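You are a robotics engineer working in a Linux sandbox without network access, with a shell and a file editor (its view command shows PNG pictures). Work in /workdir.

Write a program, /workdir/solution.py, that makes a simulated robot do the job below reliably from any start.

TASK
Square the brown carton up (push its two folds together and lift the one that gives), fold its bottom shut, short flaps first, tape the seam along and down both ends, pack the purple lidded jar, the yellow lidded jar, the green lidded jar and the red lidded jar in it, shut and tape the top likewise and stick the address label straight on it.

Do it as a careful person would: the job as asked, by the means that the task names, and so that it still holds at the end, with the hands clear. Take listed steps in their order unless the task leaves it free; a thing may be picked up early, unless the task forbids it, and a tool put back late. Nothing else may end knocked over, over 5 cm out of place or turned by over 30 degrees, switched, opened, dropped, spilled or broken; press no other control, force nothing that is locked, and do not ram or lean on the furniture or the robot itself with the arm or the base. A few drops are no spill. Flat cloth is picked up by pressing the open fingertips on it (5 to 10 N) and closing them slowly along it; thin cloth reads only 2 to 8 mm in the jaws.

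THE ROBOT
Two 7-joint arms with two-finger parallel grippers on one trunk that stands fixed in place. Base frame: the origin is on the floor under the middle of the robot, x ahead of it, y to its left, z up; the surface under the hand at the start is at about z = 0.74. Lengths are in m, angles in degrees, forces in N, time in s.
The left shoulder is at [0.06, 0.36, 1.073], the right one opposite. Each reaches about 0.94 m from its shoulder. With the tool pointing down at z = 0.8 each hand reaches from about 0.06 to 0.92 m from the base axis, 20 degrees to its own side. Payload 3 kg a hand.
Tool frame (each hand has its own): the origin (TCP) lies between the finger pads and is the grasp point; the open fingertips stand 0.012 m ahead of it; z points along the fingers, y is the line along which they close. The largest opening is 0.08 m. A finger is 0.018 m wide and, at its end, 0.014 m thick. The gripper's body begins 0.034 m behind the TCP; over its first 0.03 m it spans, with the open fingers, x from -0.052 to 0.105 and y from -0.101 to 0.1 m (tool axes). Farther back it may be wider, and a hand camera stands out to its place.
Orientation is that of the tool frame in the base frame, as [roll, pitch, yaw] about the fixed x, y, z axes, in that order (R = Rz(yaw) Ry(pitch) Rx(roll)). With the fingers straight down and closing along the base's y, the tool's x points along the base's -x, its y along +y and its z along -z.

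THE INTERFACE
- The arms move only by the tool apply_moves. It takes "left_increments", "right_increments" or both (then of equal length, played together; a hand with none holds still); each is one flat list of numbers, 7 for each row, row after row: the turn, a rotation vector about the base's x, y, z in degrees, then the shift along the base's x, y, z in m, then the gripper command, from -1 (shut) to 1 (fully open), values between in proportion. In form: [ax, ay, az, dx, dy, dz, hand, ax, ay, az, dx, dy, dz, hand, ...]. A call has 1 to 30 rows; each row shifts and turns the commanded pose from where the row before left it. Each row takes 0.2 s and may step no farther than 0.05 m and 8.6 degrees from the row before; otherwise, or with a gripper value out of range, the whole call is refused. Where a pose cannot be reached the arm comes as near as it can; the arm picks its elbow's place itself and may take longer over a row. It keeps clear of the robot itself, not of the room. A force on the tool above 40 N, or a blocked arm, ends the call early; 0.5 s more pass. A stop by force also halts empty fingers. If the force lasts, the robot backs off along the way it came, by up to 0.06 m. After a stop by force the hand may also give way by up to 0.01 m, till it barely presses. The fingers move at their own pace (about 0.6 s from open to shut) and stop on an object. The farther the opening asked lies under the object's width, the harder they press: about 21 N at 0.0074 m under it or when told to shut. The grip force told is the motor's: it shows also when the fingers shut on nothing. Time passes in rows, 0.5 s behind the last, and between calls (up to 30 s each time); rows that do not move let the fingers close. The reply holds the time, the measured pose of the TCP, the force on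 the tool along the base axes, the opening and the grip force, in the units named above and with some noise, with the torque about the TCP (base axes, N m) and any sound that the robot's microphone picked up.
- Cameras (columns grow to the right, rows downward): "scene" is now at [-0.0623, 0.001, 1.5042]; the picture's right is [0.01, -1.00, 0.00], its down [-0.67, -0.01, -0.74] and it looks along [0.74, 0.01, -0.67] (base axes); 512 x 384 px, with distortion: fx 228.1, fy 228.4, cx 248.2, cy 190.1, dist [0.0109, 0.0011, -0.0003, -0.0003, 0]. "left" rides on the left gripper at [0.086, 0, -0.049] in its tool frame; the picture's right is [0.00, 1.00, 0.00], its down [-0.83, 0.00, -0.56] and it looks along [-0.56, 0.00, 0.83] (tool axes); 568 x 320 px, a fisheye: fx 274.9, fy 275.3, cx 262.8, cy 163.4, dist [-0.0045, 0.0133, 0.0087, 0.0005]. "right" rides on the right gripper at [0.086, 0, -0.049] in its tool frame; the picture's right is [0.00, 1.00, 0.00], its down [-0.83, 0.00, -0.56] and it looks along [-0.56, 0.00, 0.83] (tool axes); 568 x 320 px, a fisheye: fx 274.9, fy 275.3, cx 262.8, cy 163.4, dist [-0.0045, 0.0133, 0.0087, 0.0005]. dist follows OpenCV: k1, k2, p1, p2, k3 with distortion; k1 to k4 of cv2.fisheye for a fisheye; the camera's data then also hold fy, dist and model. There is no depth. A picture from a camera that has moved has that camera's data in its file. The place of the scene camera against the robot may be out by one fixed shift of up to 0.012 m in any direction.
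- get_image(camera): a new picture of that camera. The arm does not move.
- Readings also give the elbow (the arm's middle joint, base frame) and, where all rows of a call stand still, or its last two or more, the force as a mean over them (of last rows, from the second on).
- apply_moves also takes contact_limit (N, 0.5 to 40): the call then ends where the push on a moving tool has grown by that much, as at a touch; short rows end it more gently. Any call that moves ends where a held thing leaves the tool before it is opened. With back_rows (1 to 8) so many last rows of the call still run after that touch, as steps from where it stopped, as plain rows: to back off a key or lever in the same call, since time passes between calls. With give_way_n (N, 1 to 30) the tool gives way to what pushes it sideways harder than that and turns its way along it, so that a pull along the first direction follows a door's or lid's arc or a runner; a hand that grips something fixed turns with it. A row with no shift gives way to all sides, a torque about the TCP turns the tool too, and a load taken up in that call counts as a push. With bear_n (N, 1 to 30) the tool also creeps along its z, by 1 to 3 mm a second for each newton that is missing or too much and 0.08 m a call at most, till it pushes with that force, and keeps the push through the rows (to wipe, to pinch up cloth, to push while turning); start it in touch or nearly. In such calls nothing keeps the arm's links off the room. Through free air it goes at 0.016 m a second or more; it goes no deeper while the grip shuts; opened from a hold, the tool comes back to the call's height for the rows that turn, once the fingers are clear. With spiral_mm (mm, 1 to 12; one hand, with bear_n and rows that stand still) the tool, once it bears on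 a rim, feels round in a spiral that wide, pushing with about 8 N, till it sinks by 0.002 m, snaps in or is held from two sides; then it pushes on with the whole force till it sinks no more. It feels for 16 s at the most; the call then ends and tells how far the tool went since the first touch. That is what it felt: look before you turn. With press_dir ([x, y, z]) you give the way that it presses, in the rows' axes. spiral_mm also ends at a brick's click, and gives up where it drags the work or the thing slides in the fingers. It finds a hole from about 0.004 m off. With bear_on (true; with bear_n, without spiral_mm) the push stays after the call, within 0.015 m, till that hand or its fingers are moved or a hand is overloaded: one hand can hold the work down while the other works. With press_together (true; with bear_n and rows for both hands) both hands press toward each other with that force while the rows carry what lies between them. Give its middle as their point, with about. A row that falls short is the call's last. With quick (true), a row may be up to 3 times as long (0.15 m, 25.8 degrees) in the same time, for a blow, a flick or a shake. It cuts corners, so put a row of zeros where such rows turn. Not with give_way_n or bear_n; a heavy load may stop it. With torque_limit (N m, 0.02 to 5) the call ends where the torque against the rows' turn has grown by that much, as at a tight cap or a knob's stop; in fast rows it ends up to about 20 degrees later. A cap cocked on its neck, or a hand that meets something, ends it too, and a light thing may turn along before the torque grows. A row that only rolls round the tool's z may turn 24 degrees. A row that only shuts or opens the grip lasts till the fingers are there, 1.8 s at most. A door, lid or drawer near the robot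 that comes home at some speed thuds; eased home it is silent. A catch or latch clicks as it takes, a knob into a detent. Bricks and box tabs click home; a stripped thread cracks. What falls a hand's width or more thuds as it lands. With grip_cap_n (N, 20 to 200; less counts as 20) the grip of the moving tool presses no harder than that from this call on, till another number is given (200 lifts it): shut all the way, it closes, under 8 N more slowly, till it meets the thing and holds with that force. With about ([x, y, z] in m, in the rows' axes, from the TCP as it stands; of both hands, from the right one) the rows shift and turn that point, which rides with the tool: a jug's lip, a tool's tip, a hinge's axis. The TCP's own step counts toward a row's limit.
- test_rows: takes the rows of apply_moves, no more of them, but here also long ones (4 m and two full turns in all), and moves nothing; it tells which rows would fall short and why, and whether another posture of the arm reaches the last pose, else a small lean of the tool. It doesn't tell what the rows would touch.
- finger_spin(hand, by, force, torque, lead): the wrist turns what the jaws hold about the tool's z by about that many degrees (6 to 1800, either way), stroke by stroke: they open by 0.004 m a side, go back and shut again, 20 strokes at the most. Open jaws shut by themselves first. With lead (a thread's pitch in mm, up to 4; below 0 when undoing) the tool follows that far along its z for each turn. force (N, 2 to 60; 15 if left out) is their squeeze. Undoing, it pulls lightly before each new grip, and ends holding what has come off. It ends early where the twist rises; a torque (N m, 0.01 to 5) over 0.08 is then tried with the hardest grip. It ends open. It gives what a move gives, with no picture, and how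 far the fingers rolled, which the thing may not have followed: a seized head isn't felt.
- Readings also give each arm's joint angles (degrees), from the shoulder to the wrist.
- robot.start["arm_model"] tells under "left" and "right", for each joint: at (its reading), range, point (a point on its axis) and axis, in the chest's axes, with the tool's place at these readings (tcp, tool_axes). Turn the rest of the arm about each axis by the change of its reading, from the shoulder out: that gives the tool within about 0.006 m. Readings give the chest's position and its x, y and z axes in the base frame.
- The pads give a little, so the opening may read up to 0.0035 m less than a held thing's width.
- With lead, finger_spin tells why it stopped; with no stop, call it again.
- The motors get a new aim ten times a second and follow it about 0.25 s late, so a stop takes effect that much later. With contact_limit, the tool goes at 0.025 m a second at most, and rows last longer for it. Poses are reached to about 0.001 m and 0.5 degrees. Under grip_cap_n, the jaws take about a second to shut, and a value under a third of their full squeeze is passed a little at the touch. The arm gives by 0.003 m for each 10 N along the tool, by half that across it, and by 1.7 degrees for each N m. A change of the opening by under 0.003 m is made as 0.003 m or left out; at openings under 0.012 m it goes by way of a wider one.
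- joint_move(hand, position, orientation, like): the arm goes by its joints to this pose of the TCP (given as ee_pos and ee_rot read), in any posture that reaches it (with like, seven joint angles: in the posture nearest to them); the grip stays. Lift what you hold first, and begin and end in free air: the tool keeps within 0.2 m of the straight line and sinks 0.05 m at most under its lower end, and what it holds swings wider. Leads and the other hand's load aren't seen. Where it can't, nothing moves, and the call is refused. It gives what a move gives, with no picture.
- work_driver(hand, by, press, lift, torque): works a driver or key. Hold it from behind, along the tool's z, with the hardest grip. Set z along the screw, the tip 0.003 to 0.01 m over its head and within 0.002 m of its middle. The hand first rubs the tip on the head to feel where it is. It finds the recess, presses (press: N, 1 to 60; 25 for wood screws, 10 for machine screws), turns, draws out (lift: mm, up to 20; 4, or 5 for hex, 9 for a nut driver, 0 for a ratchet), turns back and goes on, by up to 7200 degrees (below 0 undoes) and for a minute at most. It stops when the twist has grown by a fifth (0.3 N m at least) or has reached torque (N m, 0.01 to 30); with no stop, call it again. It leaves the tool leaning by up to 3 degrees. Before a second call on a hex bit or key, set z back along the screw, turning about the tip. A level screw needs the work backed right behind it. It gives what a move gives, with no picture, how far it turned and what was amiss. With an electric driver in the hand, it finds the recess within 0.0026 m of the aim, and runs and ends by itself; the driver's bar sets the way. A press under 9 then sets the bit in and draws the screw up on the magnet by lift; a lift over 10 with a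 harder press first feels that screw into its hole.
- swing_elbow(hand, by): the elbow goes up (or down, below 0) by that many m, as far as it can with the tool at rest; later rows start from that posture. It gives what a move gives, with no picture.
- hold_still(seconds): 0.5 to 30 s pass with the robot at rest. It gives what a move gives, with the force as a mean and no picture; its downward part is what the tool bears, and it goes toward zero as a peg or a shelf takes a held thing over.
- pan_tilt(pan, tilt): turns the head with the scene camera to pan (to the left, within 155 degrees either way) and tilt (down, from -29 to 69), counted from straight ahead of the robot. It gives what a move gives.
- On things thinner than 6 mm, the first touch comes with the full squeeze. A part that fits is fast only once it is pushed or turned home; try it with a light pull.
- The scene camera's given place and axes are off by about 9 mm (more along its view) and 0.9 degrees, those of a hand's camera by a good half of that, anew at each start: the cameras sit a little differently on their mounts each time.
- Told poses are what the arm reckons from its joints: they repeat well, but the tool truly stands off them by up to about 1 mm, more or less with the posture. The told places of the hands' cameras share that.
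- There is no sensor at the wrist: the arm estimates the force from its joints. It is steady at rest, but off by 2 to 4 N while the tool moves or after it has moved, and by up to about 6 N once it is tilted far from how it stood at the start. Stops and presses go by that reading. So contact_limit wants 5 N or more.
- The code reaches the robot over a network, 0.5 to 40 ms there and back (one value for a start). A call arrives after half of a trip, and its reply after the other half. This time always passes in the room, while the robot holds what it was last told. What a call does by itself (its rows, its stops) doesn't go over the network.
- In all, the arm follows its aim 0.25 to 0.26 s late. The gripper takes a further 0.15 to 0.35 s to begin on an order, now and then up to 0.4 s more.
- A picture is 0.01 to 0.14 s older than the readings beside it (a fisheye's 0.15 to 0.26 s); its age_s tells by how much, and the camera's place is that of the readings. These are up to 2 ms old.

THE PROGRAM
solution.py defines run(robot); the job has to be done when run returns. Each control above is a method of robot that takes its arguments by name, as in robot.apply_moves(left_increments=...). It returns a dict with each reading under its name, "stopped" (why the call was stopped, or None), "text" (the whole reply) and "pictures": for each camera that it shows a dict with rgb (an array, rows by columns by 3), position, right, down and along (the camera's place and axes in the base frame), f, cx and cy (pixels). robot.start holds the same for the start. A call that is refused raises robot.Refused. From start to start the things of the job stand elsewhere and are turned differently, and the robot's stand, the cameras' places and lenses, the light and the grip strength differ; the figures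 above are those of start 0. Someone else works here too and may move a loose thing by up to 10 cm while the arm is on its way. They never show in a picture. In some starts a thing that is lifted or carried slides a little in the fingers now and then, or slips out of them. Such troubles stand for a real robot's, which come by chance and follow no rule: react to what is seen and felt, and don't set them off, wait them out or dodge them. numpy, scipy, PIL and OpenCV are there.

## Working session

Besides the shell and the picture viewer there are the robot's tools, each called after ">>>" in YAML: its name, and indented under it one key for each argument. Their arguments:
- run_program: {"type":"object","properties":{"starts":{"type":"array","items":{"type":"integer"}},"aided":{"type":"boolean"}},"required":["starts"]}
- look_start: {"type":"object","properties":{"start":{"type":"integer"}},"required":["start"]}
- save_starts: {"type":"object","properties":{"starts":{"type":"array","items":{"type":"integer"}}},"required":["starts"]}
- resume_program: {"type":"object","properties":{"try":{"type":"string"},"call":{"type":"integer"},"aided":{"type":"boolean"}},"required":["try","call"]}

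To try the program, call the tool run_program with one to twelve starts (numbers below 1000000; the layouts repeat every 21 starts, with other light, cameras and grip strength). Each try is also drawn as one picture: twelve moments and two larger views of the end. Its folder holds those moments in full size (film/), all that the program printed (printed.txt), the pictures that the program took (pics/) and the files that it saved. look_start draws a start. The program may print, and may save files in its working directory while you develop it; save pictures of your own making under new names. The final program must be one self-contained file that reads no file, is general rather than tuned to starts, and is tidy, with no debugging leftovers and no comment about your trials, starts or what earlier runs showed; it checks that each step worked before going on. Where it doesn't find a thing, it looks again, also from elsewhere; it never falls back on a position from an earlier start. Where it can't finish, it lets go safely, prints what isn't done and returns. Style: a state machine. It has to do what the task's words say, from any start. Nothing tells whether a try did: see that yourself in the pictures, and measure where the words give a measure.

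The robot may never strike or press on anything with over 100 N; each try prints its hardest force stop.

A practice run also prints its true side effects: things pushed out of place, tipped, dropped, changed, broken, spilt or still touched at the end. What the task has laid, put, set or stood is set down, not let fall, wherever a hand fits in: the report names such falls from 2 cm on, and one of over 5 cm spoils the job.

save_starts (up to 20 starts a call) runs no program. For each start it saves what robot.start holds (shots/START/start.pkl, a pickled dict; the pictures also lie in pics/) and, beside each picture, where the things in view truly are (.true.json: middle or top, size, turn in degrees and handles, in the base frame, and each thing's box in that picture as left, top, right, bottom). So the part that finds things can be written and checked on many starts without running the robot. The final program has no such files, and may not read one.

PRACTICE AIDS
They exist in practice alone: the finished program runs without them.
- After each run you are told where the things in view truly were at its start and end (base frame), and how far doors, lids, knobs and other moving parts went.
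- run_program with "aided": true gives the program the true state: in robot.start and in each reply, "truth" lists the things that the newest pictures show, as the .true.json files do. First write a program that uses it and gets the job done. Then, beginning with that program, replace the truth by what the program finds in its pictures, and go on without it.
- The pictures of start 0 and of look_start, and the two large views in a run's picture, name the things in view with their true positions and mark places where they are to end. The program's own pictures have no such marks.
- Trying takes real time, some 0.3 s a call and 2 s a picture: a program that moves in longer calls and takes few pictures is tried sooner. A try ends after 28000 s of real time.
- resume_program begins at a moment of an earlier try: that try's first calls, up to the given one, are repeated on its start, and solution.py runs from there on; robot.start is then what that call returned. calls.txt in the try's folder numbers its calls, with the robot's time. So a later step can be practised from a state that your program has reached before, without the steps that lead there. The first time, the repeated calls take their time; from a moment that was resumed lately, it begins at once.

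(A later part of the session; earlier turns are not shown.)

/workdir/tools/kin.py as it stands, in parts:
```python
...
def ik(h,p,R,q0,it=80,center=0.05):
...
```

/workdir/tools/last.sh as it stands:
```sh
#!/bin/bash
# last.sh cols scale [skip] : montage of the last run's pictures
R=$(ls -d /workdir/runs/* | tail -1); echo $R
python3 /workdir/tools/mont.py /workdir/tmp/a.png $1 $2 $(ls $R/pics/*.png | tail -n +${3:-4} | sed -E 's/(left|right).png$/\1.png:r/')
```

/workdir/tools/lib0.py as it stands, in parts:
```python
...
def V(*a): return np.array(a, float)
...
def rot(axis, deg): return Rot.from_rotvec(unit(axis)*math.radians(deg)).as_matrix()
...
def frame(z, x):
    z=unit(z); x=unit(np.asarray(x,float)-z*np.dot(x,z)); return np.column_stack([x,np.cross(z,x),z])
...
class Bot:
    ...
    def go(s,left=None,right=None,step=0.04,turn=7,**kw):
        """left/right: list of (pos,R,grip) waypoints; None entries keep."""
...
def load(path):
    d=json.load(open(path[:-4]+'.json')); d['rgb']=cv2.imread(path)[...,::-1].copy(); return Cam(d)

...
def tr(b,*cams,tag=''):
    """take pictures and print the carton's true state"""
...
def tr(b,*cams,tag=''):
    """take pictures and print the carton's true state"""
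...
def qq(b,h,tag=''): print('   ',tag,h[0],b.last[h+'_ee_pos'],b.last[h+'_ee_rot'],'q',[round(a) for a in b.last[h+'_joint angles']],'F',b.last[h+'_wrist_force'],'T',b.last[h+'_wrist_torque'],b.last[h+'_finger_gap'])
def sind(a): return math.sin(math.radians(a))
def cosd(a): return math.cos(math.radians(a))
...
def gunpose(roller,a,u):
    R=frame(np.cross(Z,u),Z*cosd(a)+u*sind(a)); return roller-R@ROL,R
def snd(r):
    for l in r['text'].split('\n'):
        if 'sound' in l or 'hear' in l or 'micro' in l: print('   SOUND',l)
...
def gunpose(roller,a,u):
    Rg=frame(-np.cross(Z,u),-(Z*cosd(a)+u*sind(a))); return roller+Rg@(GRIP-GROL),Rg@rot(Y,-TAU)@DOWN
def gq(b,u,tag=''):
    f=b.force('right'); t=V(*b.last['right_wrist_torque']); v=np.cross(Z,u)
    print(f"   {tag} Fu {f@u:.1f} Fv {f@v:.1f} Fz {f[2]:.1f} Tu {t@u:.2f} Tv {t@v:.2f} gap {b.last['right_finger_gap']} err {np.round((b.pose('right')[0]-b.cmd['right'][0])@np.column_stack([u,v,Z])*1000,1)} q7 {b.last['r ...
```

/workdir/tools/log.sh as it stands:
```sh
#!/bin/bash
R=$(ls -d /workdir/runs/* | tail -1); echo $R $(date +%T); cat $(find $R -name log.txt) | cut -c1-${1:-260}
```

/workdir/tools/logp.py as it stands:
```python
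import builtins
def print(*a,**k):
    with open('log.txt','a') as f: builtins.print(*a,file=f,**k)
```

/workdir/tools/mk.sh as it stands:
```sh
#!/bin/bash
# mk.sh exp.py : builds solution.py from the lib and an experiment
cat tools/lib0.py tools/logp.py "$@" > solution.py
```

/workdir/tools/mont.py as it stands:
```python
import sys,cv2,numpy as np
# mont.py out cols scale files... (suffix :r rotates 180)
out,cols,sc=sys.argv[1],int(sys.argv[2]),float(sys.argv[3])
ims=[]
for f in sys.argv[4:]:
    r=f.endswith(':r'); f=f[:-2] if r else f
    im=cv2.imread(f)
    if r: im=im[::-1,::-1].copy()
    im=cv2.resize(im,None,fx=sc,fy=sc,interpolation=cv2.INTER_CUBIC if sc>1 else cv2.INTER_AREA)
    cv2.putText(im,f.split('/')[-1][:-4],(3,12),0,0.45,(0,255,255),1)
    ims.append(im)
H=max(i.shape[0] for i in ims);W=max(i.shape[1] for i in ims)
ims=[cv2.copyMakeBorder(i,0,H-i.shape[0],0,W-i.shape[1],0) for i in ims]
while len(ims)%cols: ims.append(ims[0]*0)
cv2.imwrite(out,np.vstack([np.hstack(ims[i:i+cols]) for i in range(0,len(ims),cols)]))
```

View /workdir/tmp/a.png

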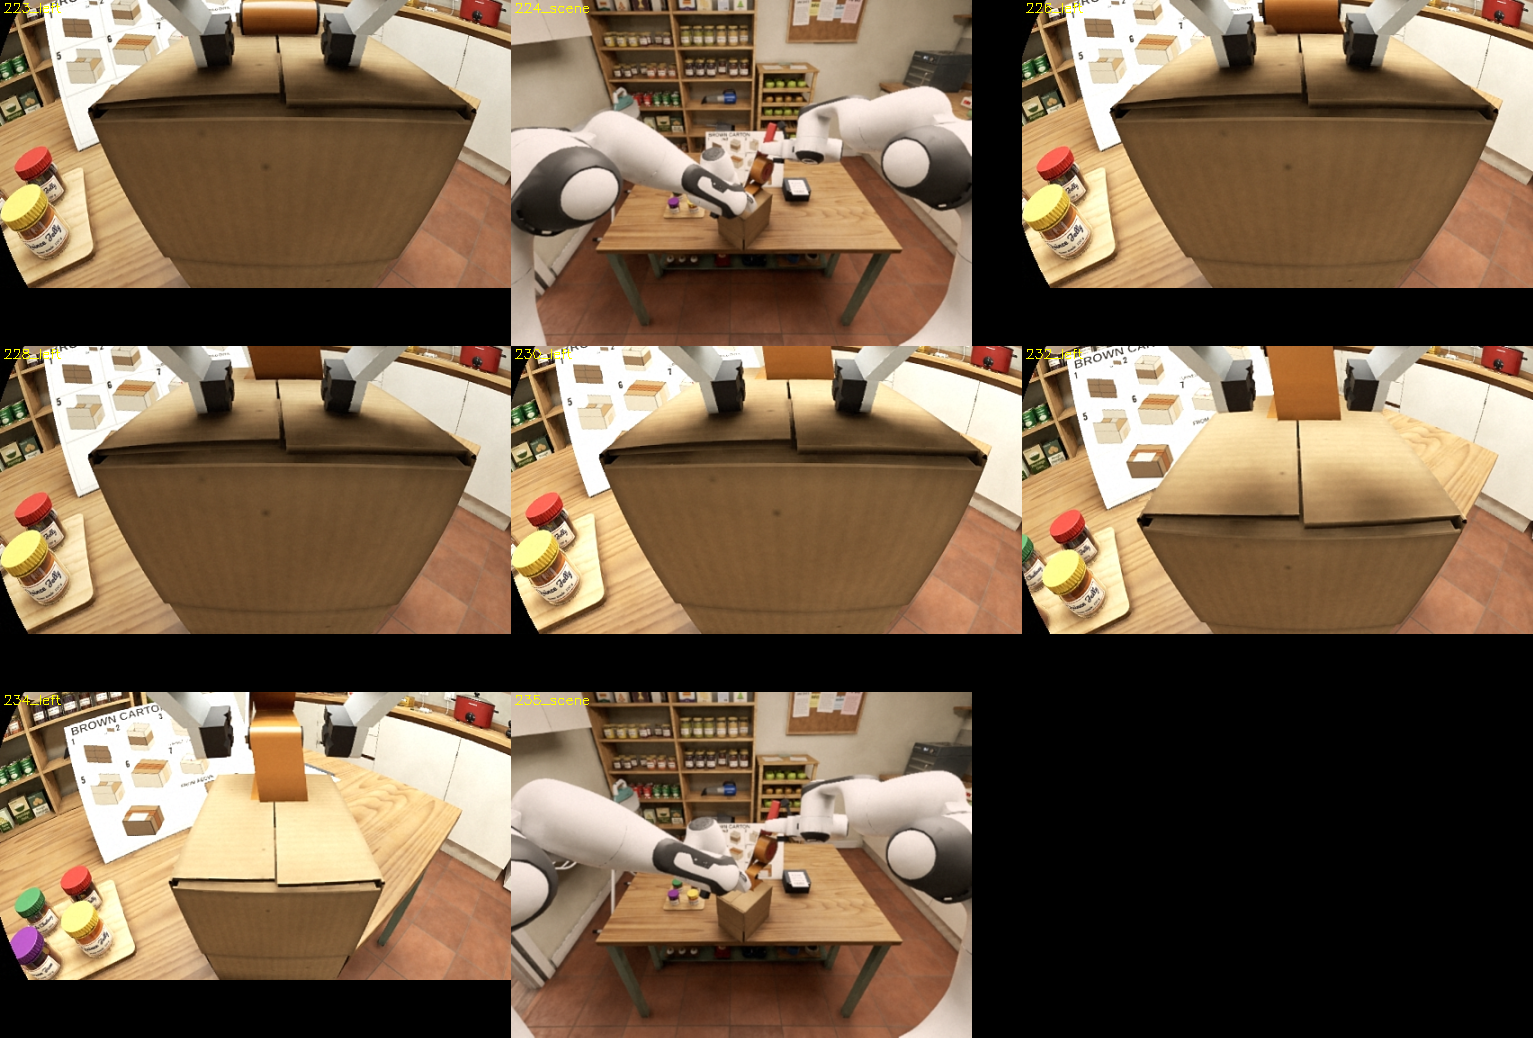

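```bash
cd /workdir
grep -n "238.2" runs/027_start19/calls.txt
cat > exp/e21.py <<'E'
def run(robot):
    b=Bot(robot); b.grip={'left':0.0,'right':-1}
    C=V(0.6595,-0.037,0.9133); u=rot(Z,-39)@X; v=np.cross(Z,u)
    W=0.0986+0.0125
    def gp(uu,zz,a): return gunpose(C+uu*u+zz*Z,a,u)
    b.go(right=gp(0.02,0.008,25)); gq(b,u)
    RL=frame(-Z*cosd(40)-v*sind(40),v)
    def hold(h): return C+0.055*v+0.02*u+h*Z-RL@V(0.009,0,0.012),RL
    b.go(left=[(b.cmd['left'][0]+0.05*Z,),(C-0.08*u+0.12*v+0.1*Z,rot(Z,-45)@b.cmd['left'][1]),(hold(0.05)[0]+0.04*v,RL),hold(0.01)]); qq(b,'left')
    b.go(left=hold(-0.012),step=0.005); qq(b,'left'); tr(b,'left')
    for uu,z,a in ((-0.02,0.008,12),(-0.06,0.008,-3),(-0.094,0.008,-18),(-0.104,0.007,-35),(-0.109,0.002,-50),(-W+0.004,-0.006,-60),(-W+0.004,-0.02,-60),(-W+0.004,-0.045,-60),(-W+0.004,-0.065,-60)):
        r=b.go(right=gp(uu,z,a),step=0.006,turn=3); gq(b,u,(uu,z)); snd(r)
    qq(b,'right'); tr(b,'left','scene')
    for a,d in ((-50,0.004),(-43,0.004),(-38,0.002),(-33,0),(-28,-0.002),(-23,-0.004),(-18,-0.006)):
        r=b.go(right=gp(-W+d,-0.065,a),step=0.006,turn=3); gq(b,u,(a,d)); snd(r)
    tr(b,'left','scene')
    for d in (0.02,0.04,0.07):
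        r=b.go(right=gp(-W-d,-0.065,-18),step=0.006,turn=3); gq(b,u,d); snd(r)
    tr(b,'left','scene')
    b.go(left=(b.cmd['left'][0]+0.08*Z+0.03*v,)); tr(b,'left','scene')
E
tools/mk.sh exp/e21.py
```

```text
190:190 238.2 s apply_moves
191:191 238.2 s get_image
192:192 238.2 s get_image
```

>>> resume_program:
  try: "runs/027_start19"
  call: 192
  aided: true

```text
start 19: the program ran to its end; ended at 281 s after 32 calls; force stops 1, the hardest at 47 N; side effects: tape gun is still touched; picture: runs/028_start19/film.png
truly, at the start (base frame, m): brown carton middle [0.75, 0.02, 0.742], turned -90.0 degrees; purple lidded jar middle [0.762, 0.29, 0.782], turned -98.0 degrees; brown carton inside top [0.705, 0.02, 0.813], turned -90.0 degrees; yellow lidded jar middle [0.762, 0.2, 0.782], turned -80.0 degrees; green lidded jar middle [0.848, 0.29, 0.782], turned -85.0 degrees; red lidded jar middle [0.848, 0.2, 0.782], turned -102.0 degrees; address label middle [0.859, -0.31, 0.815], turned -90.0 degrees; brown carton back bottom flap middle [0.664, -0.12, 0.751], turned to 0.0 degrees (shut 90.0, open 0.0); brown carton back wall middle [0.75, -0.12, 0.751], turned to 178.0 degrees (shut 90.0, open 0.0); brown carton front bottom flap middle [0.664, 0.02, 0.742], turned to 0.0 degrees (shut 90.0, open 0.0); brown carton left bottom flap middle [0.668, 0.045, 0.748], turned to 0.0 degrees (shut 90.0, open 0.0); parcel board middle [0.805, 0.245, 0.745], turned -90.0 degrees
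truly, at the end (base frame, m): brown carton middle [0.647, -0.117, 0.861], turned -26.0 degrees; purple lidded jar middle [0.762, 0.29, 0.782], turned -98.0 degrees; brown carton inside top [0.679, -0.053, 0.906], turned -26.0 degrees; yellow lidded jar middle [0.762, 0.2, 0.782], turned -80.0 degrees; green lidded jar middle [0.848, 0.29, 0.782], turned -85.0 degrees; red lidded jar middle [0.848, 0.2, 0.782], turned -102.0 degrees; address label middle [0.859, -0.31, 0.815], turned -90.0 degrees; red tape gun middle [0.521, 0.074, 0.998], turned -42.0 degrees; brown carton back bottom flap middle [0.699, -0.022, 0.912], turned to 90.3 degrees (shut 90.0, open 0.0); brown carton right bottom flap middle [0.736, -0.08, 0.908], turned to 89.9 degrees (shut 90.0, open 0.0); brown carton back wall middle [0.715, 0.01, 0.861], turned to 92.0 degrees (shut 90.0, open 0.0); brown carton front bottom flap middle [0.663, -0.085, 0.912], turned to 90.3 degrees (shut 90.0, open 0.0); brown carton right wall middle [0.768, -0.096, 0.861], turned to 88.0 degrees (shut 90.0, open 0.0); brown carton back top flap middle [0.715, 0.01, 0.775], turned to -0.2 degrees (shut 90.0, open 0.0); brown carton right top flap middle [0.768, -0.097, 0.779], turned to -0.0 degrees (shut 90.0, open 0.0); brown carton left top flap middle [0.594, -0.011, 0.779], turned to 0.0 degrees (shut 90.0, open 0.0)
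truly, parts that move: brown carton back bottom flap turns from 90 (shut) to 0 (open) degrees: 0 at the start, 0 to 90.3 on the way, 90.3 at the end; brown carton back wall turns from 90 (shut) to 0 (open) degrees: 178 at the start, 92 to 178 on the way, 92 at the end; brown carton front bottom flap turns from 90 (shut) to 0 (open) degrees: 0 at the start, 0 to 90.4 on the way, 90.3 at the end; brown carton left bottom flap turns from 90 (shut) to 0 (open) degrees: 0 at the start, 0 to 90 on the way, 90 at the end; brown carton left wall turns from 90 (shut) to 0 (open) degrees: 88 at the start, 88 to 88 on the way, 88 at the end; brown carton right bottom flap turns from 90 (shut) to 0 (open) degrees: 90 at the start, 89.9 to 90 on the way, 89.9 at the end; brown carton left top flap turns from 90 (shut) to 0 (open) degrees: 0 at the start, 0 to 0 on the way, 0 at the end; brown carton right wall turns from 90 (shut) to 0 (open) degrees: 88 at the start, 88 to 88 on the way, 88 at the end
```

```bash
cd /workdir; tools/log.sh 200; tools/last.sh 3 1.0 2
```

```text
/workdir/runs/028_start19 22:08:59
    Fu 0.7 Fv -3.3 Fz -0.1 Tu 0.88 Tv 1.03 gap 0.0223 err [-0.3  0.2  0.6] q7 79.7
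     l [0.7096, -0.0041, 0.9284] [179.9, 39.3, 50.7] q [6, 58, 26, 58, 16, 80, -111] F [-0.4, 5.9, 16.1] T [0.23, 0.22, -0.12] 0.04
STOP stopped in row 5 (left hand): the force on the tool passed its limit at 47 N (the readings are from after the stop); the commanded pose is now the measured one
     l [0.7107, -0.0038, 0.9285] [179.9, 39.4, 50.7] q [6, 58, 26, 57, 16, 80, -111] F [1.2, 0.8, 6.6] T [0.14, 0.08, -0.02] 0.0399
[] t=244.4 c=[0.61, -0.096, 0.861] yaw=-39.0 tilt=90 in=[0.655, -0.04, 0.906] kbf=90 ktf=-2 kw=92 fbf=90 ltf=0 lw=88 rbf=90 rtf=0 rw=88
   (-0.02, 0.008) Fu 0.5 Fv -4.3 Fz -1.9 Tu 0.96 Tv 0.55 gap 0.0223 err [0.3 0.3 0.8] q7 63.0
   SOUND heard: rip, rip
   (-0.06, 0.008) Fu 1.4 Fv -4.6 Fz 3.9 Tu 0.77 Tv 0.52 gap 0.0221 err [-0.1 -0.   3.6] q7 37.1
   SOUND heard: rip, rip
   (-0.094, 0.008) Fu 0.6 Fv -3.8 Fz 4.6 Tu 0.68 Tv -0.14 gap 0.0221 err [-0.2 -0.8  3.7] q7 0.2
   SOUND heard: rip, rip
   (-0.104, 0.007) Fu -0.2 Fv -3.5 Fz -8.3 Tu 0.73 Tv 0.29 gap 0.0221 err [ 0.3 -0.7  0.4] q7 26.7
   (-0.109, 0.002) Fu 0.1 Fv -4.3 Fz -7.5 Tu 0.88 Tv 0.30 gap 0.0221 err [-0.9 -0.1  0.1] q7 42.3
off right 0.0304 ["right hand out of reach, approached as far as the arm can: row 2 (row 2: the arm would meet the robot's body; short by 0.003 m and 1.0 degrees)"]
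   (-0.10709999999999999, -0.006) Fu 0.5 Fv -3.7 Fz -8.2 Tu 0.90 Tv 0.33 gap 0.0221 err [0. 0. 0.] q7 45.8
off right 0.0428 ["right hand out of reach, approached as far as the arm can: row 1 (row 1: the arm would meet the robot's body; short by 0.005 m and 1.0 degrees)"]
   (-0.10709999999999999, -0.02) Fu 0.4 Fv -3.9 Fz -8.3 Tu 0.90 Tv 0.35 gap 0.0221 err [0. 0. 0.] q7 45.8
off right 0.0666 ["right hand out of reach, approached as far as the arm can: row 1 (row 1: the arm would meet the robot's body; short by 0.006 m and 1.0 degrees)"]
   (-0.10709999999999999, -0.045) Fu 0.2 Fv -3.8 Fz -8.0 Tu 0.88 Tv 0.34 gap 0.0221 err [0. 0. 0.] q7 45.8
off right 0.0862 ["right hand out of reach, approached as far as the arm can: row 1 (row 1: the arm would meet the robot's body; short by 0.006 m and 1.0 degrees)"]
   (-0.10709999999999999, -0.065) Fu 0.4 Fv -3.7 Fz -8.3 Tu 0.92 Tv 0.34 gap 0.0221 err [0. 0. 0.] q7 45.8
     r [0.4761, 0.1148, 1.056] [102.5, -36.6, 121.3] q [136, 84, -89, 128, 164, 31, 46] F [-2.0, -3.1, -8.3] T [0.93, -0.32, 0.17] 0.0221
[] t=266.8 c=[0.611, -0.097, 0.861] yaw=-38.0 tilt=90 in=[0.655, -0.041, 0.906] kbf=90 ktf=-2 kw=92 fbf=90 ftf=3 ltf=0 lw=88 rbf=90 rtf=0 rw=88
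off right 0.0614 ["right hand out of reach, approached as far as the arm can: row 1 (row 1: the arm would meet the robot's body; short by 0.006 m and 0.0 degrees)"]
   (-50, 0.004) Fu 0.3 Fv -3.7 Fz -8.1 Tu 0.88 Tv 0.34 gap 0.0221 err [0. 0. 0.] q7 45.8
off right 0.053 ["right hand out of reach, approached as far as the arm can: row 1 (row 1: the arm would meet the robot's body; short by 0.005 m and 1.0 degrees)"]
   (-43, 0.004) Fu 0.1 Fv -4.2 Fz -8.0 Tu 0.86 Tv 0.35 gap 0.0221 err [0. 0. 0.] q7 45.8
off right 0.0529 ["right hand out of reach, approached as far as the arm can: row 1 (row 1: the arm would meet the robot's body; short by 0.005 m and 1.0 degrees)"]
   (-38, 0.002) Fu -0.3 Fv -3.8 Fz -7.5 Tu 0.75 Tv 0.38 gap 0.0221 err [0. 0. 0.] q7 45.7
   (-33, 0) Fu -4.4 Fv -4.9 Fz -5.8 Tu 0.65 Tv 0.56 gap 0.0221 err [-1.8  0.7  0.4] q7 70.0
   SOUND heard: snap
   (-28, -0.002) Fu -7.9 Fv -3.6 Fz -2.1 Tu 0.60 Tv 0.74 gap 0.0221 err [-4.3  0.5  1.5] q7 66.5
   (-23, -0.004) Fu -6.1 Fv -5.5 Fz -5.0 Tu 0.50 Tv 0.62 gap 0.0221 err [-2.7  0.4  0.9] q7 69.2
   (-18, -0.006) Fu -5.7 Fv -5.5 Fz -3.8 Tu 0.54 Tv 0.58 gap 0.0221 err [-1.7 -0.3  1.3] q7 71.6
[] t=274.9 c=[0.648, -0.118, 0.861] yaw=-26.0 tilt=90 in=[0.679, -0.053, 0.906] kbf=90 ktf=0 kw=92 fbf=90 ftf=1 ltf=0 rbf=90 rtf=0 rw=88
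   0.02 Fu 0.2 Fv -4.7 Fz -8.7 Tu 0.86 Tv 0.32 gap 0.0221 err [ 0.8  0.1 -0.3] q7 71.5
   0.04 Fu 0.9 Fv -4.6 Fz -7.7 Tu 0.83 Tv 0.26 gap 0.0221 err [-0.3 -0.1 -0.4] q7 72.7
   0.07 Fu 0.9 Fv -3.9 Fz -8.6 Tu 0.96 Tv 0.47 gap 0.0221 err [-0.3 -0.1  0.4] q7 74.1
[] t=278.9 c=[0.647, -0.118, 0.861] yaw=-26.0 tilt=90 in=[0.679, -0.053, 0.906] kbf=90 ktf=0 kw=92 fbf=90 ltf=0 rbf=90 rtf=0 rw=88
[] t=280.8 c=[0.647, -0.117, 0.861] yaw=-26.0 tilt=90 in=[0.679, -0.053, 0.906] kbf=90 ktf=0 kw=92 fbf=90 ltf=0 rbf=90 rtf=0 rw=88
/workdir/runs/028_start19
```

View /workdir/tmp/a.png

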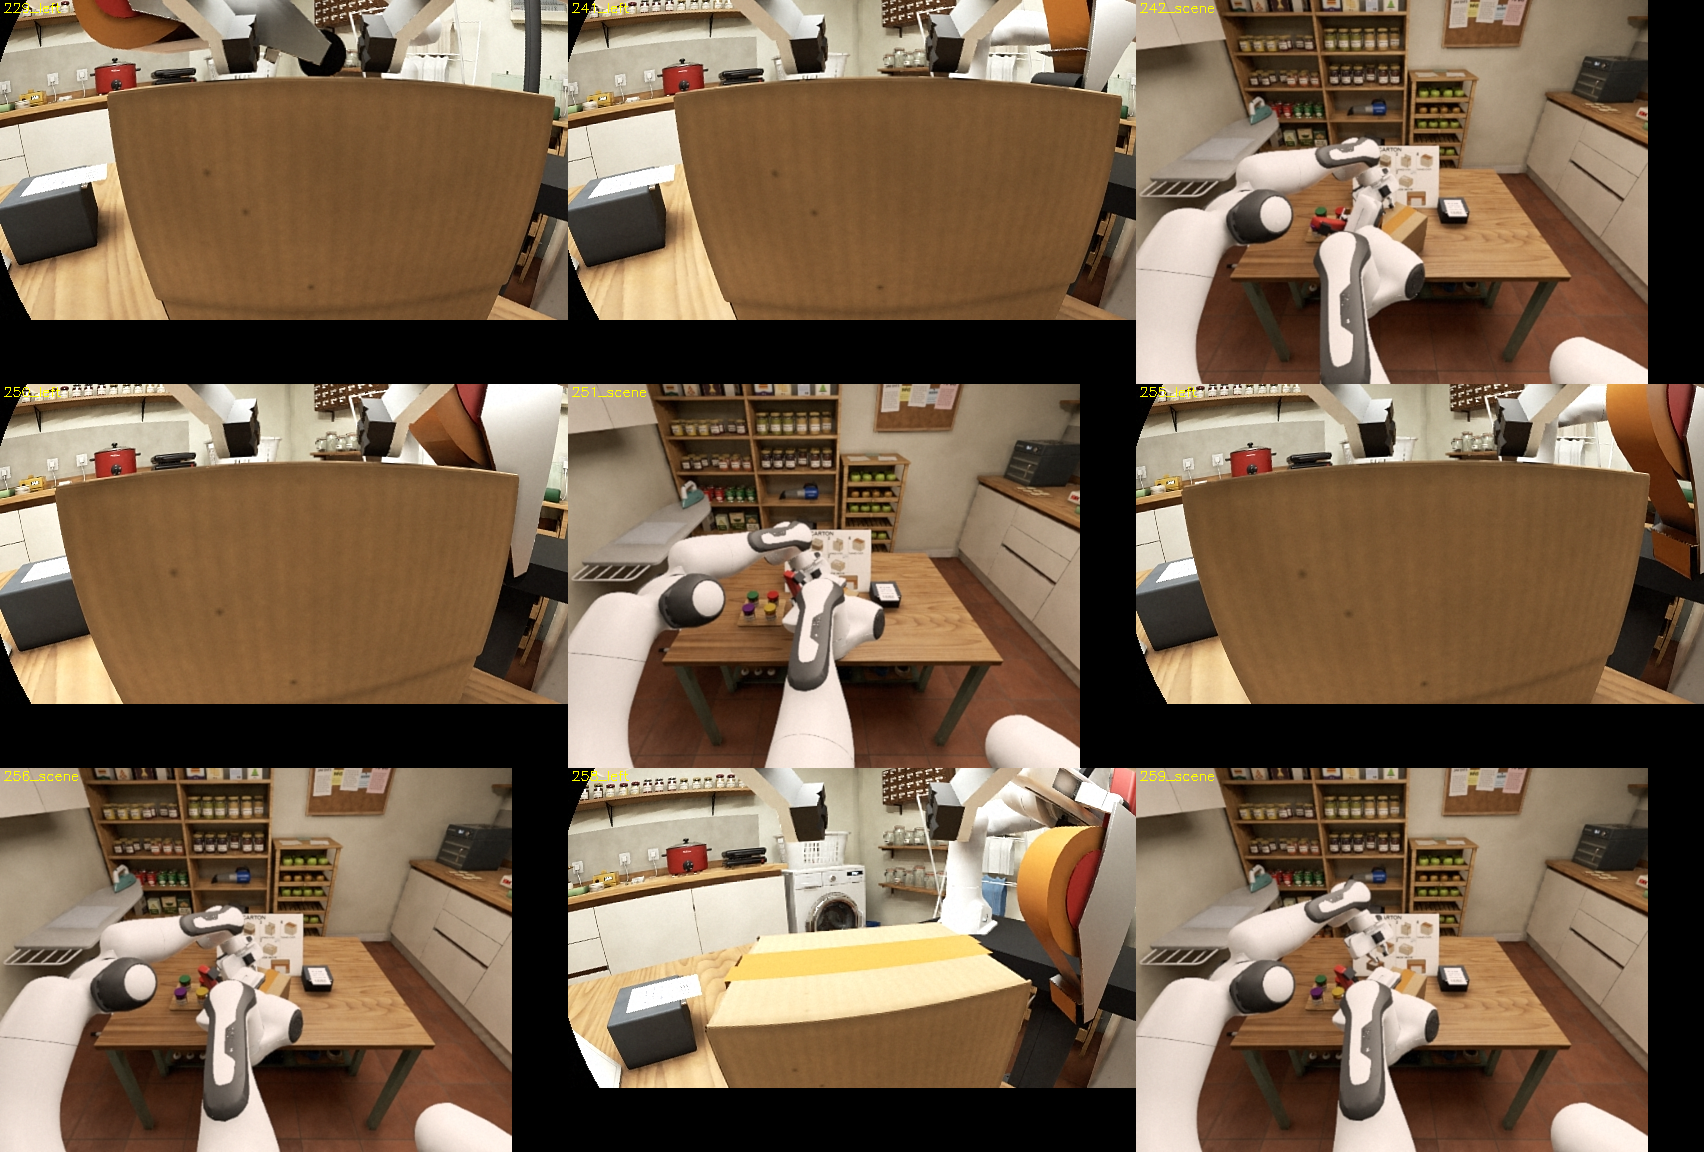

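```bash
cd /workdir
python3 - <<'E'
import json,glob
import numpy as np
for s in range(21):
    T={}
    for f in glob.glob(f'shots/{s}/pics/*.true.json'):
        for t in json.load(open(f))['things']: T[t['name']]=t
    g=lambda n:(T[n]['centre'][:2]+[T[n].get('yaw')]) if n in T else None
    J=[T[n]['centre'][:2] for n in T if 'lidded' in n]
    print(s,'cart',g('brown carton'),'board',g('parcel board'),'label',g('address label'),'gun',g('red tape gun'),'leaf',g('parcel leaflet'),'jar reach',round(max(np.hypot(x-.06,y-.36) for x,y in J),3), T['brown carton']['centre'][2],T['brown carton']['size'])
E
cat > tmp/k2.py <<'E'
import sys; sys.path.insert(0,'tools')
from kin import *
np.set_printoptions(precision=0,suppress=True,linewidth=160)
def ikn(h,p,R,q0):
    return ik(h,p,R,q0,it=40,center=0.03)
def path(C,d,A):
    u=rot(Z,-d)@X; W=0.111
    pts=[(W+.015,-0.05,A),(W,0,A),(0.09,0.0125,25),(0.03,0.0125,20),(-0.03,0.0125,5),(-0.09,0.0125,-15),(-0.105,0.008,-35),(-W,0,-55),(-W,-0.065,-55),(-W,-0.065,-33)]
    return [gunpose(C+a*u+z*Z,al,u) for a,z,al in pts]
for cx,cy in ((0.65,-0.04),(0.65,-0.10),(0.68,-0.10)):
  for d in (0,10,20,30):
    for zt in (0.913,0.849):
        q=V(-6,52,10,72,90,56,103); out=[]
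        for i,(p,R) in enumerate(path(V(cx,cy,zt),d,35)):
            q,e=ikn('right',p,R,q); out.append((q.copy(),e))
        print(cx,cy,d,zt,'far',out[0][0],round(out[0][1],3),'near',out[8][0],round(out[8][1],3))
E
python3 tmp/k2.py
```

```text
0 cart [0.713, 0.023, -82.0] board None label [0.826, -0.281, -85.0] gun [0.762, -0.451, 14.0] leaf None jar reach 0.806 0.742 [0.19, 0.101, 0.004]
1 cart [0.724, 0.006, -105.0] board None label [0.849, -0.3, -83.0] gun [0.746, -0.44, 14.0] leaf None jar reach 0.804 0.742 [0.19, 0.101, 0.004]
2 cart [0.735, 0.008, -83.0] board [0.803, 0.251, -79.0] label [0.851, -0.284, -87.0] gun [0.737, -0.429, 11.0] leaf None jar reach 0.807 0.742 [0.19, 0.101, 0.004]
3 cart [0.722, -0.006, -103.0] board None label [0.848, -0.295, -93.0] gun None leaf None jar reach 0.805 0.742 [0.19, 0.101, 0.004]
0.65 -0.04 0 0.913 far [ -3.  74.  36.  38.  38.  75. 115.] 0.117 near [-24. -10.  53. 159. 127.  70. -29.] 0.0
0.65 -0.04 0 0.849 far [ -3.  78.  35.  38.  38.  74. 111.] 0.121 near [-53.  34.  76. 152. 119.  44. -58.] 0.0
0.65 -0.04 10 0.913 far [ -5.  74.  36.  38.  43.  69. 114.] 0.064 near [-12.  -7.  52. 155. 147.  58. -36.] 0.0
0.65 -0.04 10 0.849 far [ -5.  78.  35.  38.  43.  68. 111.] 0.069 near [-32.  21.  66. 152. 144.  54. -61.] 0.0
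0.65 -0.04 20 0.913 far [  2.  72.   6.  34.  75.  71. 113.] 0.0 near [  9.   0.  37. 149. 164.  50. -49.] 0.015
0.65 -0.04 20 0.849 far [ -1.  83.  22.  25.  60.  68. 114.] 0.003 near [ -1.  15.  44. 148. 164.  58. -61.] 0.008
0.65 -0.04 30 0.913 far [ -2.  53.   9.  66.  83.  59. 100.] 0.0 near [-11.  12.  61. 142. 164.  49. -69.] 0.145
0.65 -0.04 30 0.849 far [-2. 59. 10. 64. 84. 59. 96.] 0.0 near [-24.  45.  68. 142. 164.  58. -96.] 0.1
0.65 -0.1 0 0.913 far [ -8.  74.  36.  38.  38.  79. 114.] 0.109 near [-30. -15.  48. 164. 118.  77. -27.] 0.0
0.65 -0.1 0 0.849 far [ -7.  78.  35.  38.  38.  78. 110.] 0.113 near [-69.  41.  81. 157. 106.  38. -55.] 0.0
0.65 -0.1 10 0.913 far [-10.  74.  35.  38.  43.  74. 114.] 0.057 near [ -9. -13.  40. 162. 138.  64. -32.] 0.0
0.65 -0.1 10 0.849 far [ -9.  78.  34.  38.  43.  73. 110.] 0.063 near [-30.   8.  57. 159. 137.  64. -49.] 0.0
0.65 -0.1 20 0.913 far [ -2.  70.   5.  37.  76.  75. 112.] 0.0 near [ 11.  -7.  28. 157. 158.  54. -43.] 0.0
0.65 -0.1 20 0.849 far [ -3.  82.  10.  25.  71.  75. 112.] 0.001 near [  7.   7.  30. 156. 158.  63. -53.] 0.0
0.65 -0.1 30 0.913 far [ -6.  53.   7.  67.  82.  64. 100.] 0.0 near [-40.  -7.  87. 150. 164.  50. -48.] 0.098
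0.65 -0.1 30 0.849 far [-6. 59.  8. 64. 83. 64. 96.] 0.0 near [-26.  27.  65. 149. 164.  59. -78.] 0.072
0.68 -0.1 0 0.913 far [ -7.  74.  35.  38.  38.  79. 114.] 0.145 near [-40. -10.  56. 158. 115.  76. -27.] 0.0
0.68 -0.1 0 0.849 far [ -7.  78.  34.  38.  38.  78. 110.] 0.148 near [-63.  34.  76. 153. 105.  44. -50.] 0.0
0.68 -0.1 10 0.913 far [ -9.  74.  34.  38.  42.  73. 114.] 0.096 near [-21.  -8.  49. 158. 135.  64. -32.] 0.0
0.68 -0.1 10 0.849 far [ -9.  78.  33.  38.  42.  72. 111.] 0.1 near [-21.  10.  46. 154. 134.  63. -48.] 0.0
0.68 -0.1 20 0.913 far [-11.  73.  32.  38.  48.  67. 114.] 0.04 near [-23.  -5.  60. 153. 155.  55. -40.] 0.0
0.68 -0.1 20 0.849 far [-11.  78.  32.  38.  48.  66. 111.] 0.045 near [-36.  26.  67. 149. 152.  52. -69.] 0.0
0.68 -0.1 30 0.913 far [ -4.  61.   6.  52.  80.  66. 106.] 0.0 near [ -7.   4.  49. 145. 164.  49. -56.] 0.071
0.68 -0.1 30 0.849 far [ -4.  68.   6.  48.  81.  65. 103.] 0.0 near [ -9.  20.  49. 145. 164.  57. -68.] 0.061Traceback (most recent call last):
  File "<stdin>", line 9, in <module>
KeyError: 'brown carton'
```

```bash
cd /workdir; python3 - <<'E'
import json,glob
import numpy as np
for s in range(21):
    T={}
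    for f in glob.glob(f'shots/{s}/pics/*.true.json'):
        for t in json.load(open(f))['things']: T[t['name']]=t
    g=lambda n:(T[n]['centre']+[T[n].get('yaw')]) if n in T else None
    J=[T[n]['centre'][:2] for n in T if 'lidded' in n]
    print(s,'c',g('brown carton'),'lab',g('address label'),'gun',g('red tape gun'),'jr',round(max([0]+[np.hypot(x-.06,y-.36) for x,y in J]),3))
E
cat > exp/e22.py <<'E'
def run(robot):
    b=Bot(robot); b.grip={'left':0.0,'right':-1}
    C=V(0.6595,-0.037,0.9133); u=rot(Z,-39)@X; v=np.cross(Z,u)
    W=0.0986+0.0125
    def gp(uu,zz,a): return gunpose(C+uu*u+zz*Z,a,u)
    b.go(right=gp(W+0.03,-0.05,45))
    for A in (0,12,24):
        b.go(right=gp(W+0.03,-0.055,A)); 
        for d in (0.008,0.002,0,-0.002,-0.004,-0.006,-0.009,-0.012):
            r=b.go(right=gp(W+d,-0.055,A),step=0.004); gq(b,u,(A,d)); snd(r)
            if 'rip' in r['text'].split('heard')[-1] and 'heard' in r['text']: return
        r=b.go(right=gp(W-0.010,-0.02,A),step=0.005); gq(b,u,'up'); snd(r)
        if 'heard' in r['text']: return
        b.go(right=gp(W+0.03,-0.02,A),step=0.01)
E
tools/mk.sh exp/e22.py; grep -n "219.5" runs/027_start19/calls.txt
```

```text
0 c [0.713, 0.023, 0.742, -82.0] lab [0.826, -0.281, 0.815, -85.0] gun [0.762, -0.451, 0.769, 14.0] jr 0.806
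1 c [0.724, 0.006, 0.742, -105.0] lab [0.849, -0.3, 0.815, -83.0] gun [0.746, -0.44, 0.769, 14.0] jr 0.804
2 c [0.735, 0.008, 0.742, -83.0] lab [0.851, -0.284, 0.815, -87.0] gun [0.737, -0.429, 0.769, 11.0] jr 0.807
3 c [0.722, -0.006, 0.742, -103.0] lab [0.848, -0.295, 0.815, -93.0] gun None jr 0.805
4 c None lab [0.828, -0.273, 0.815, -88.0] gun [0.75, -0.452, 0.769, 12.0] jr 0.798
5 c [0.723, 0.013, 0.742, -83.0] lab [0.834, -0.285, 0.815, -82.0] gun [0.745, -0.425, 0.769, 10.0] jr 0.798
6 c [0.711, 0.029, 0.742, -89.0] lab [0.825, -0.29, 0.815, -83.0] gun [0.762, -0.463, 0.769, 17.0] jr 0.818
7 c [0.74, 0.024, 0.742, -95.0] lab [0.83, -0.277, 0.815, -90.0] gun None jr 0.802
8 c [0.711, 0.019, 0.742, -85.0] lab [0.836, -0.275, 0.815, -99.0] gun None jr 0.802
9 c [0.727, 0.029, 0.742, -88.0] lab [0.818, -0.289, 0.815, -99.0] gun None jr 0.8
10 c [0.712, 0.002, 0.742, -111.0] lab [0.852, -0.276, 0.815, -87.0] gun [0.746, -0.448, 0.769, 20.0] jr 0.812
11 c [0.742, 0.018, 0.742, -88.0] lab [0.822, -0.276, 0.815, -92.0] gun [0.756, -0.464, 0.769, 3.0] jr 0.801
12 c None lab [0.84, -0.289, 0.815, -95.0] gun [0.745, -0.425, 0.769, 10.0] jr 0.805
13 c [0.724, 0.005, 0.742, -101.0] lab [0.834, -0.292, 0.815, -90.0] gun None jr 0.791
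14 c [0.728, 0.019, 0.742, -101.0] lab [0.85, -0.278, 0.815, -96.0] gun None jr 0.804
15 c [0.723, 0.021, 0.742, -97.0] lab [0.852, -0.296, 0.815, -89.0] gun None jr 0.811
16 c None lab [0.832, -0.296, 0.815, -81.0] gun [0.761, -0.471, 0.769, 7.0] jr 0.803
17 c [0.74, -0.002, 0.742, -104.0] lab [0.843, -0.29, 0.815, -88.0] gun None jr 0.8
18 c [0.729, 0.015, 0.742, -96.0] lab [0.841, -0.3, 0.815, -84.0] gun None jr 0.804
19 c [0.75, 0.02, 0.742, -90.0] lab [0.859, -0.31, 0.815, -90.0] gun None jr 0.804
20 c [0.75, 0.02, 0.742, -90.0] lab [0.859, -0.31, 0.815, -90.0] gun None jr 0.804
173:173 219.5 s apply_moves
174:174 219.5 s get_image
175:175 219.5 s get_image
```

>>> resume_program:
  try: "runs/027_start19"
  call: 175
  aided: true

```text
start 19: the program ran to its end; ended at 232 s after 11 calls; force stops 0; side effects: jam carton back bottom is still touched; jam carton front bottom is still touched; tape gun is still touched; picture: runs/029_start19/film.png
truly, at the start (base frame, m): brown carton middle [0.75, 0.02, 0.742], turned -90.0 degrees; purple lidded jar middle [0.762, 0.29, 0.782], turned -98.0 degrees; brown carton inside top [0.705, 0.02, 0.813], turned -90.0 degrees; yellow lidded jar middle [0.762, 0.2, 0.782], turned -80.0 degrees; green lidded jar middle [0.848, 0.29, 0.782], turned -85.0 degrees; red lidded jar middle [0.848, 0.2, 0.782], turned -102.0 degrees; address label middle [0.859, -0.31, 0.815], turned -90.0 degrees; brown carton back bottom flap middle [0.664, -0.12, 0.751], turned to 0.0 degrees (shut 90.0, open 0.0); brown carton back wall middle [0.75, -0.12, 0.751], turned to 178.0 degrees (shut 90.0, open 0.0); brown carton front bottom flap middle [0.664, 0.02, 0.742], turned to 0.0 degrees (shut 90.0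, open 0.0); brown carton left bottom flap middle [0.668, 0.045, 0.748], turned to 0.0 degrees (shut 90.0, open 0.0); parcel board middle [0.805, 0.245, 0.745], turned -90.0 degrees
truly, at the end (base frame, m): brown carton middle [0.613, -0.092, 0.861], turned -39.0 degrees; purple lidded jar middle [0.762, 0.29, 0.782], turned -98.0 degrees; brown carton inside top [0.658, -0.036, 0.906], turned -39.0 degrees; yellow lidded jar middle [0.762, 0.2, 0.782], turned -80.0 degrees; green lidded jar middle [0.848, 0.29, 0.782], turned -85.0 degrees; red lidded jar middle [0.848, 0.2, 0.782], turned -102.0 degrees; address label middle [0.859, -0.31, 0.815], turned -90.0 degrees; brown carton left bottom flap middle [0.611, 0.0, 0.908], turned to 90.0 degrees (shut 90.0, open 0.0); brown carton front bottom flap middle [0.635, -0.064, 0.912], turned to 90.3 degrees (shut 90.0, open 0.0); brown carton back bottom flap middle [0.684, -0.011, 0.912], turned to 90.3 degrees (shut 90.0, open 0.0); brown carton left wall middle [0.584, 0.023, 0.861], turned to 88.0 degrees (shut 90.0, open 0.0); red tape gun middle [0.779, -0.136, 1.035], turned -45.0 degrees; brown carton back wall middle [0.706, 0.017, 0.861], turned to 92.0 degrees (shut 90.0, open 0.0); brown carton right bottom flap middle [0.708, -0.075, 0.908], turned to 90.0 degrees (shut 90.0, open 0.0); brown carton left top flap middle [0.584, 0.023, 0.779], turned to 0.0 degrees (shut 90.0, open 0.0); brown carton right wall middle [0.735, -0.098, 0.861], turned to 88.0 degrees (shut 90.0, open 0.0)
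truly, parts that move: brown carton back bottom flap turns from 90 (shut) to 0 (open) degrees: 0 at the start, 0 to 90.3 on the way, 90.3 at the end; brown carton back wall turns from 90 (shut) to 0 (open) degrees: 178 at the start, 92 to 178 on the way, 92 at the end; brown carton front bottom flap turns from 90 (shut) to 0 (open) degrees: 0 at the start, 0 to 90.3 on the way, 90.3 at the end; brown carton left bottom flap turns from 90 (shut) to 0 (open) degrees: 0 at the start, 0 to 90 on the way, 90 at the end; brown carton left wall turns from 90 (shut) to 0 (open) degrees: 88 at the start, 88 to 88 on the way, 88 at the end; brown carton right bottom flap turns from 90 (shut) to 0 (open) degrees: 90 at the start, 90 to 90 on the way, 90 at the end; brown carton left top flap turns from 90 (shut) to 0 (open) degrees: 0 at the start, 0 to 0 on the way, 0 at the end; brown carton right wall turns from 90 (shut) to 0 (open) degrees: 88 at the start, 88 to 88 on the way, 88 at the end
```

```bash
cd /workdir; tools/log.sh 200
```

```text
/workdir/runs/029_start19 22:17:53
   (0, 0.008) Fu 0.4 Fv -4.2 Fz -7.9 Tu 0.74 Tv 0.30 gap 0.0221 err [-0.1 -0.7 -0.5] q7 48.9
   (0, 0.002) Fu 0.5 Fv -4.2 Fz -7.6 Tu 0.76 Tv 0.32 gap 0.0221 err [ 0.   0.1 -1.3] q7 48.2
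   (0, 0) Fu -0.1 Fv -4.0 Fz -8.2 Tu 0.76 Tv 0.37 gap 0.0221 err [ 1.1 -0.5 -0.5] q7 48.2
   (0, -0.002) Fu 1.1 Fv -4.2 Fz -8.2 Tu 0.78 Tv 0.10 gap 0.0221 err [ 1.  -0.8 -1.1] q7 47.4
   (0, -0.004) Fu 3.8 Fv -4.8 Fz -8.7 Tu 0.79 Tv -0.26 gap 0.0221 err [ 1.2 -1.  -0.4] q7 46.9
   (0, -0.006) Fu 4.2 Fv -4.8 Fz -8.9 Tu 0.78 Tv -0.47 gap 0.0221 err [ 2.2 -1.  -0.2] q7 46.4
   (0, -0.009) Fu 5.0 Fv -4.9 Fz -8.5 Tu 0.70 Tv -0.54 gap 0.0221 err [ 2.9 -1.1  0. ] q7 45.7
   (0, -0.012) Fu 5.5 Fv -4.1 Fz -7.9 Tu 0.80 Tv -0.60 gap 0.0223 err [ 2.8 -1.3  0. ] q7 45.2
   up Fu 3.8 Fv -4.4 Fz -9.8 Tu 0.75 Tv -0.26 gap 0.0223 err [ 2.1 -1.2  0. ] q7 51.4
   SOUND heard: rip
```

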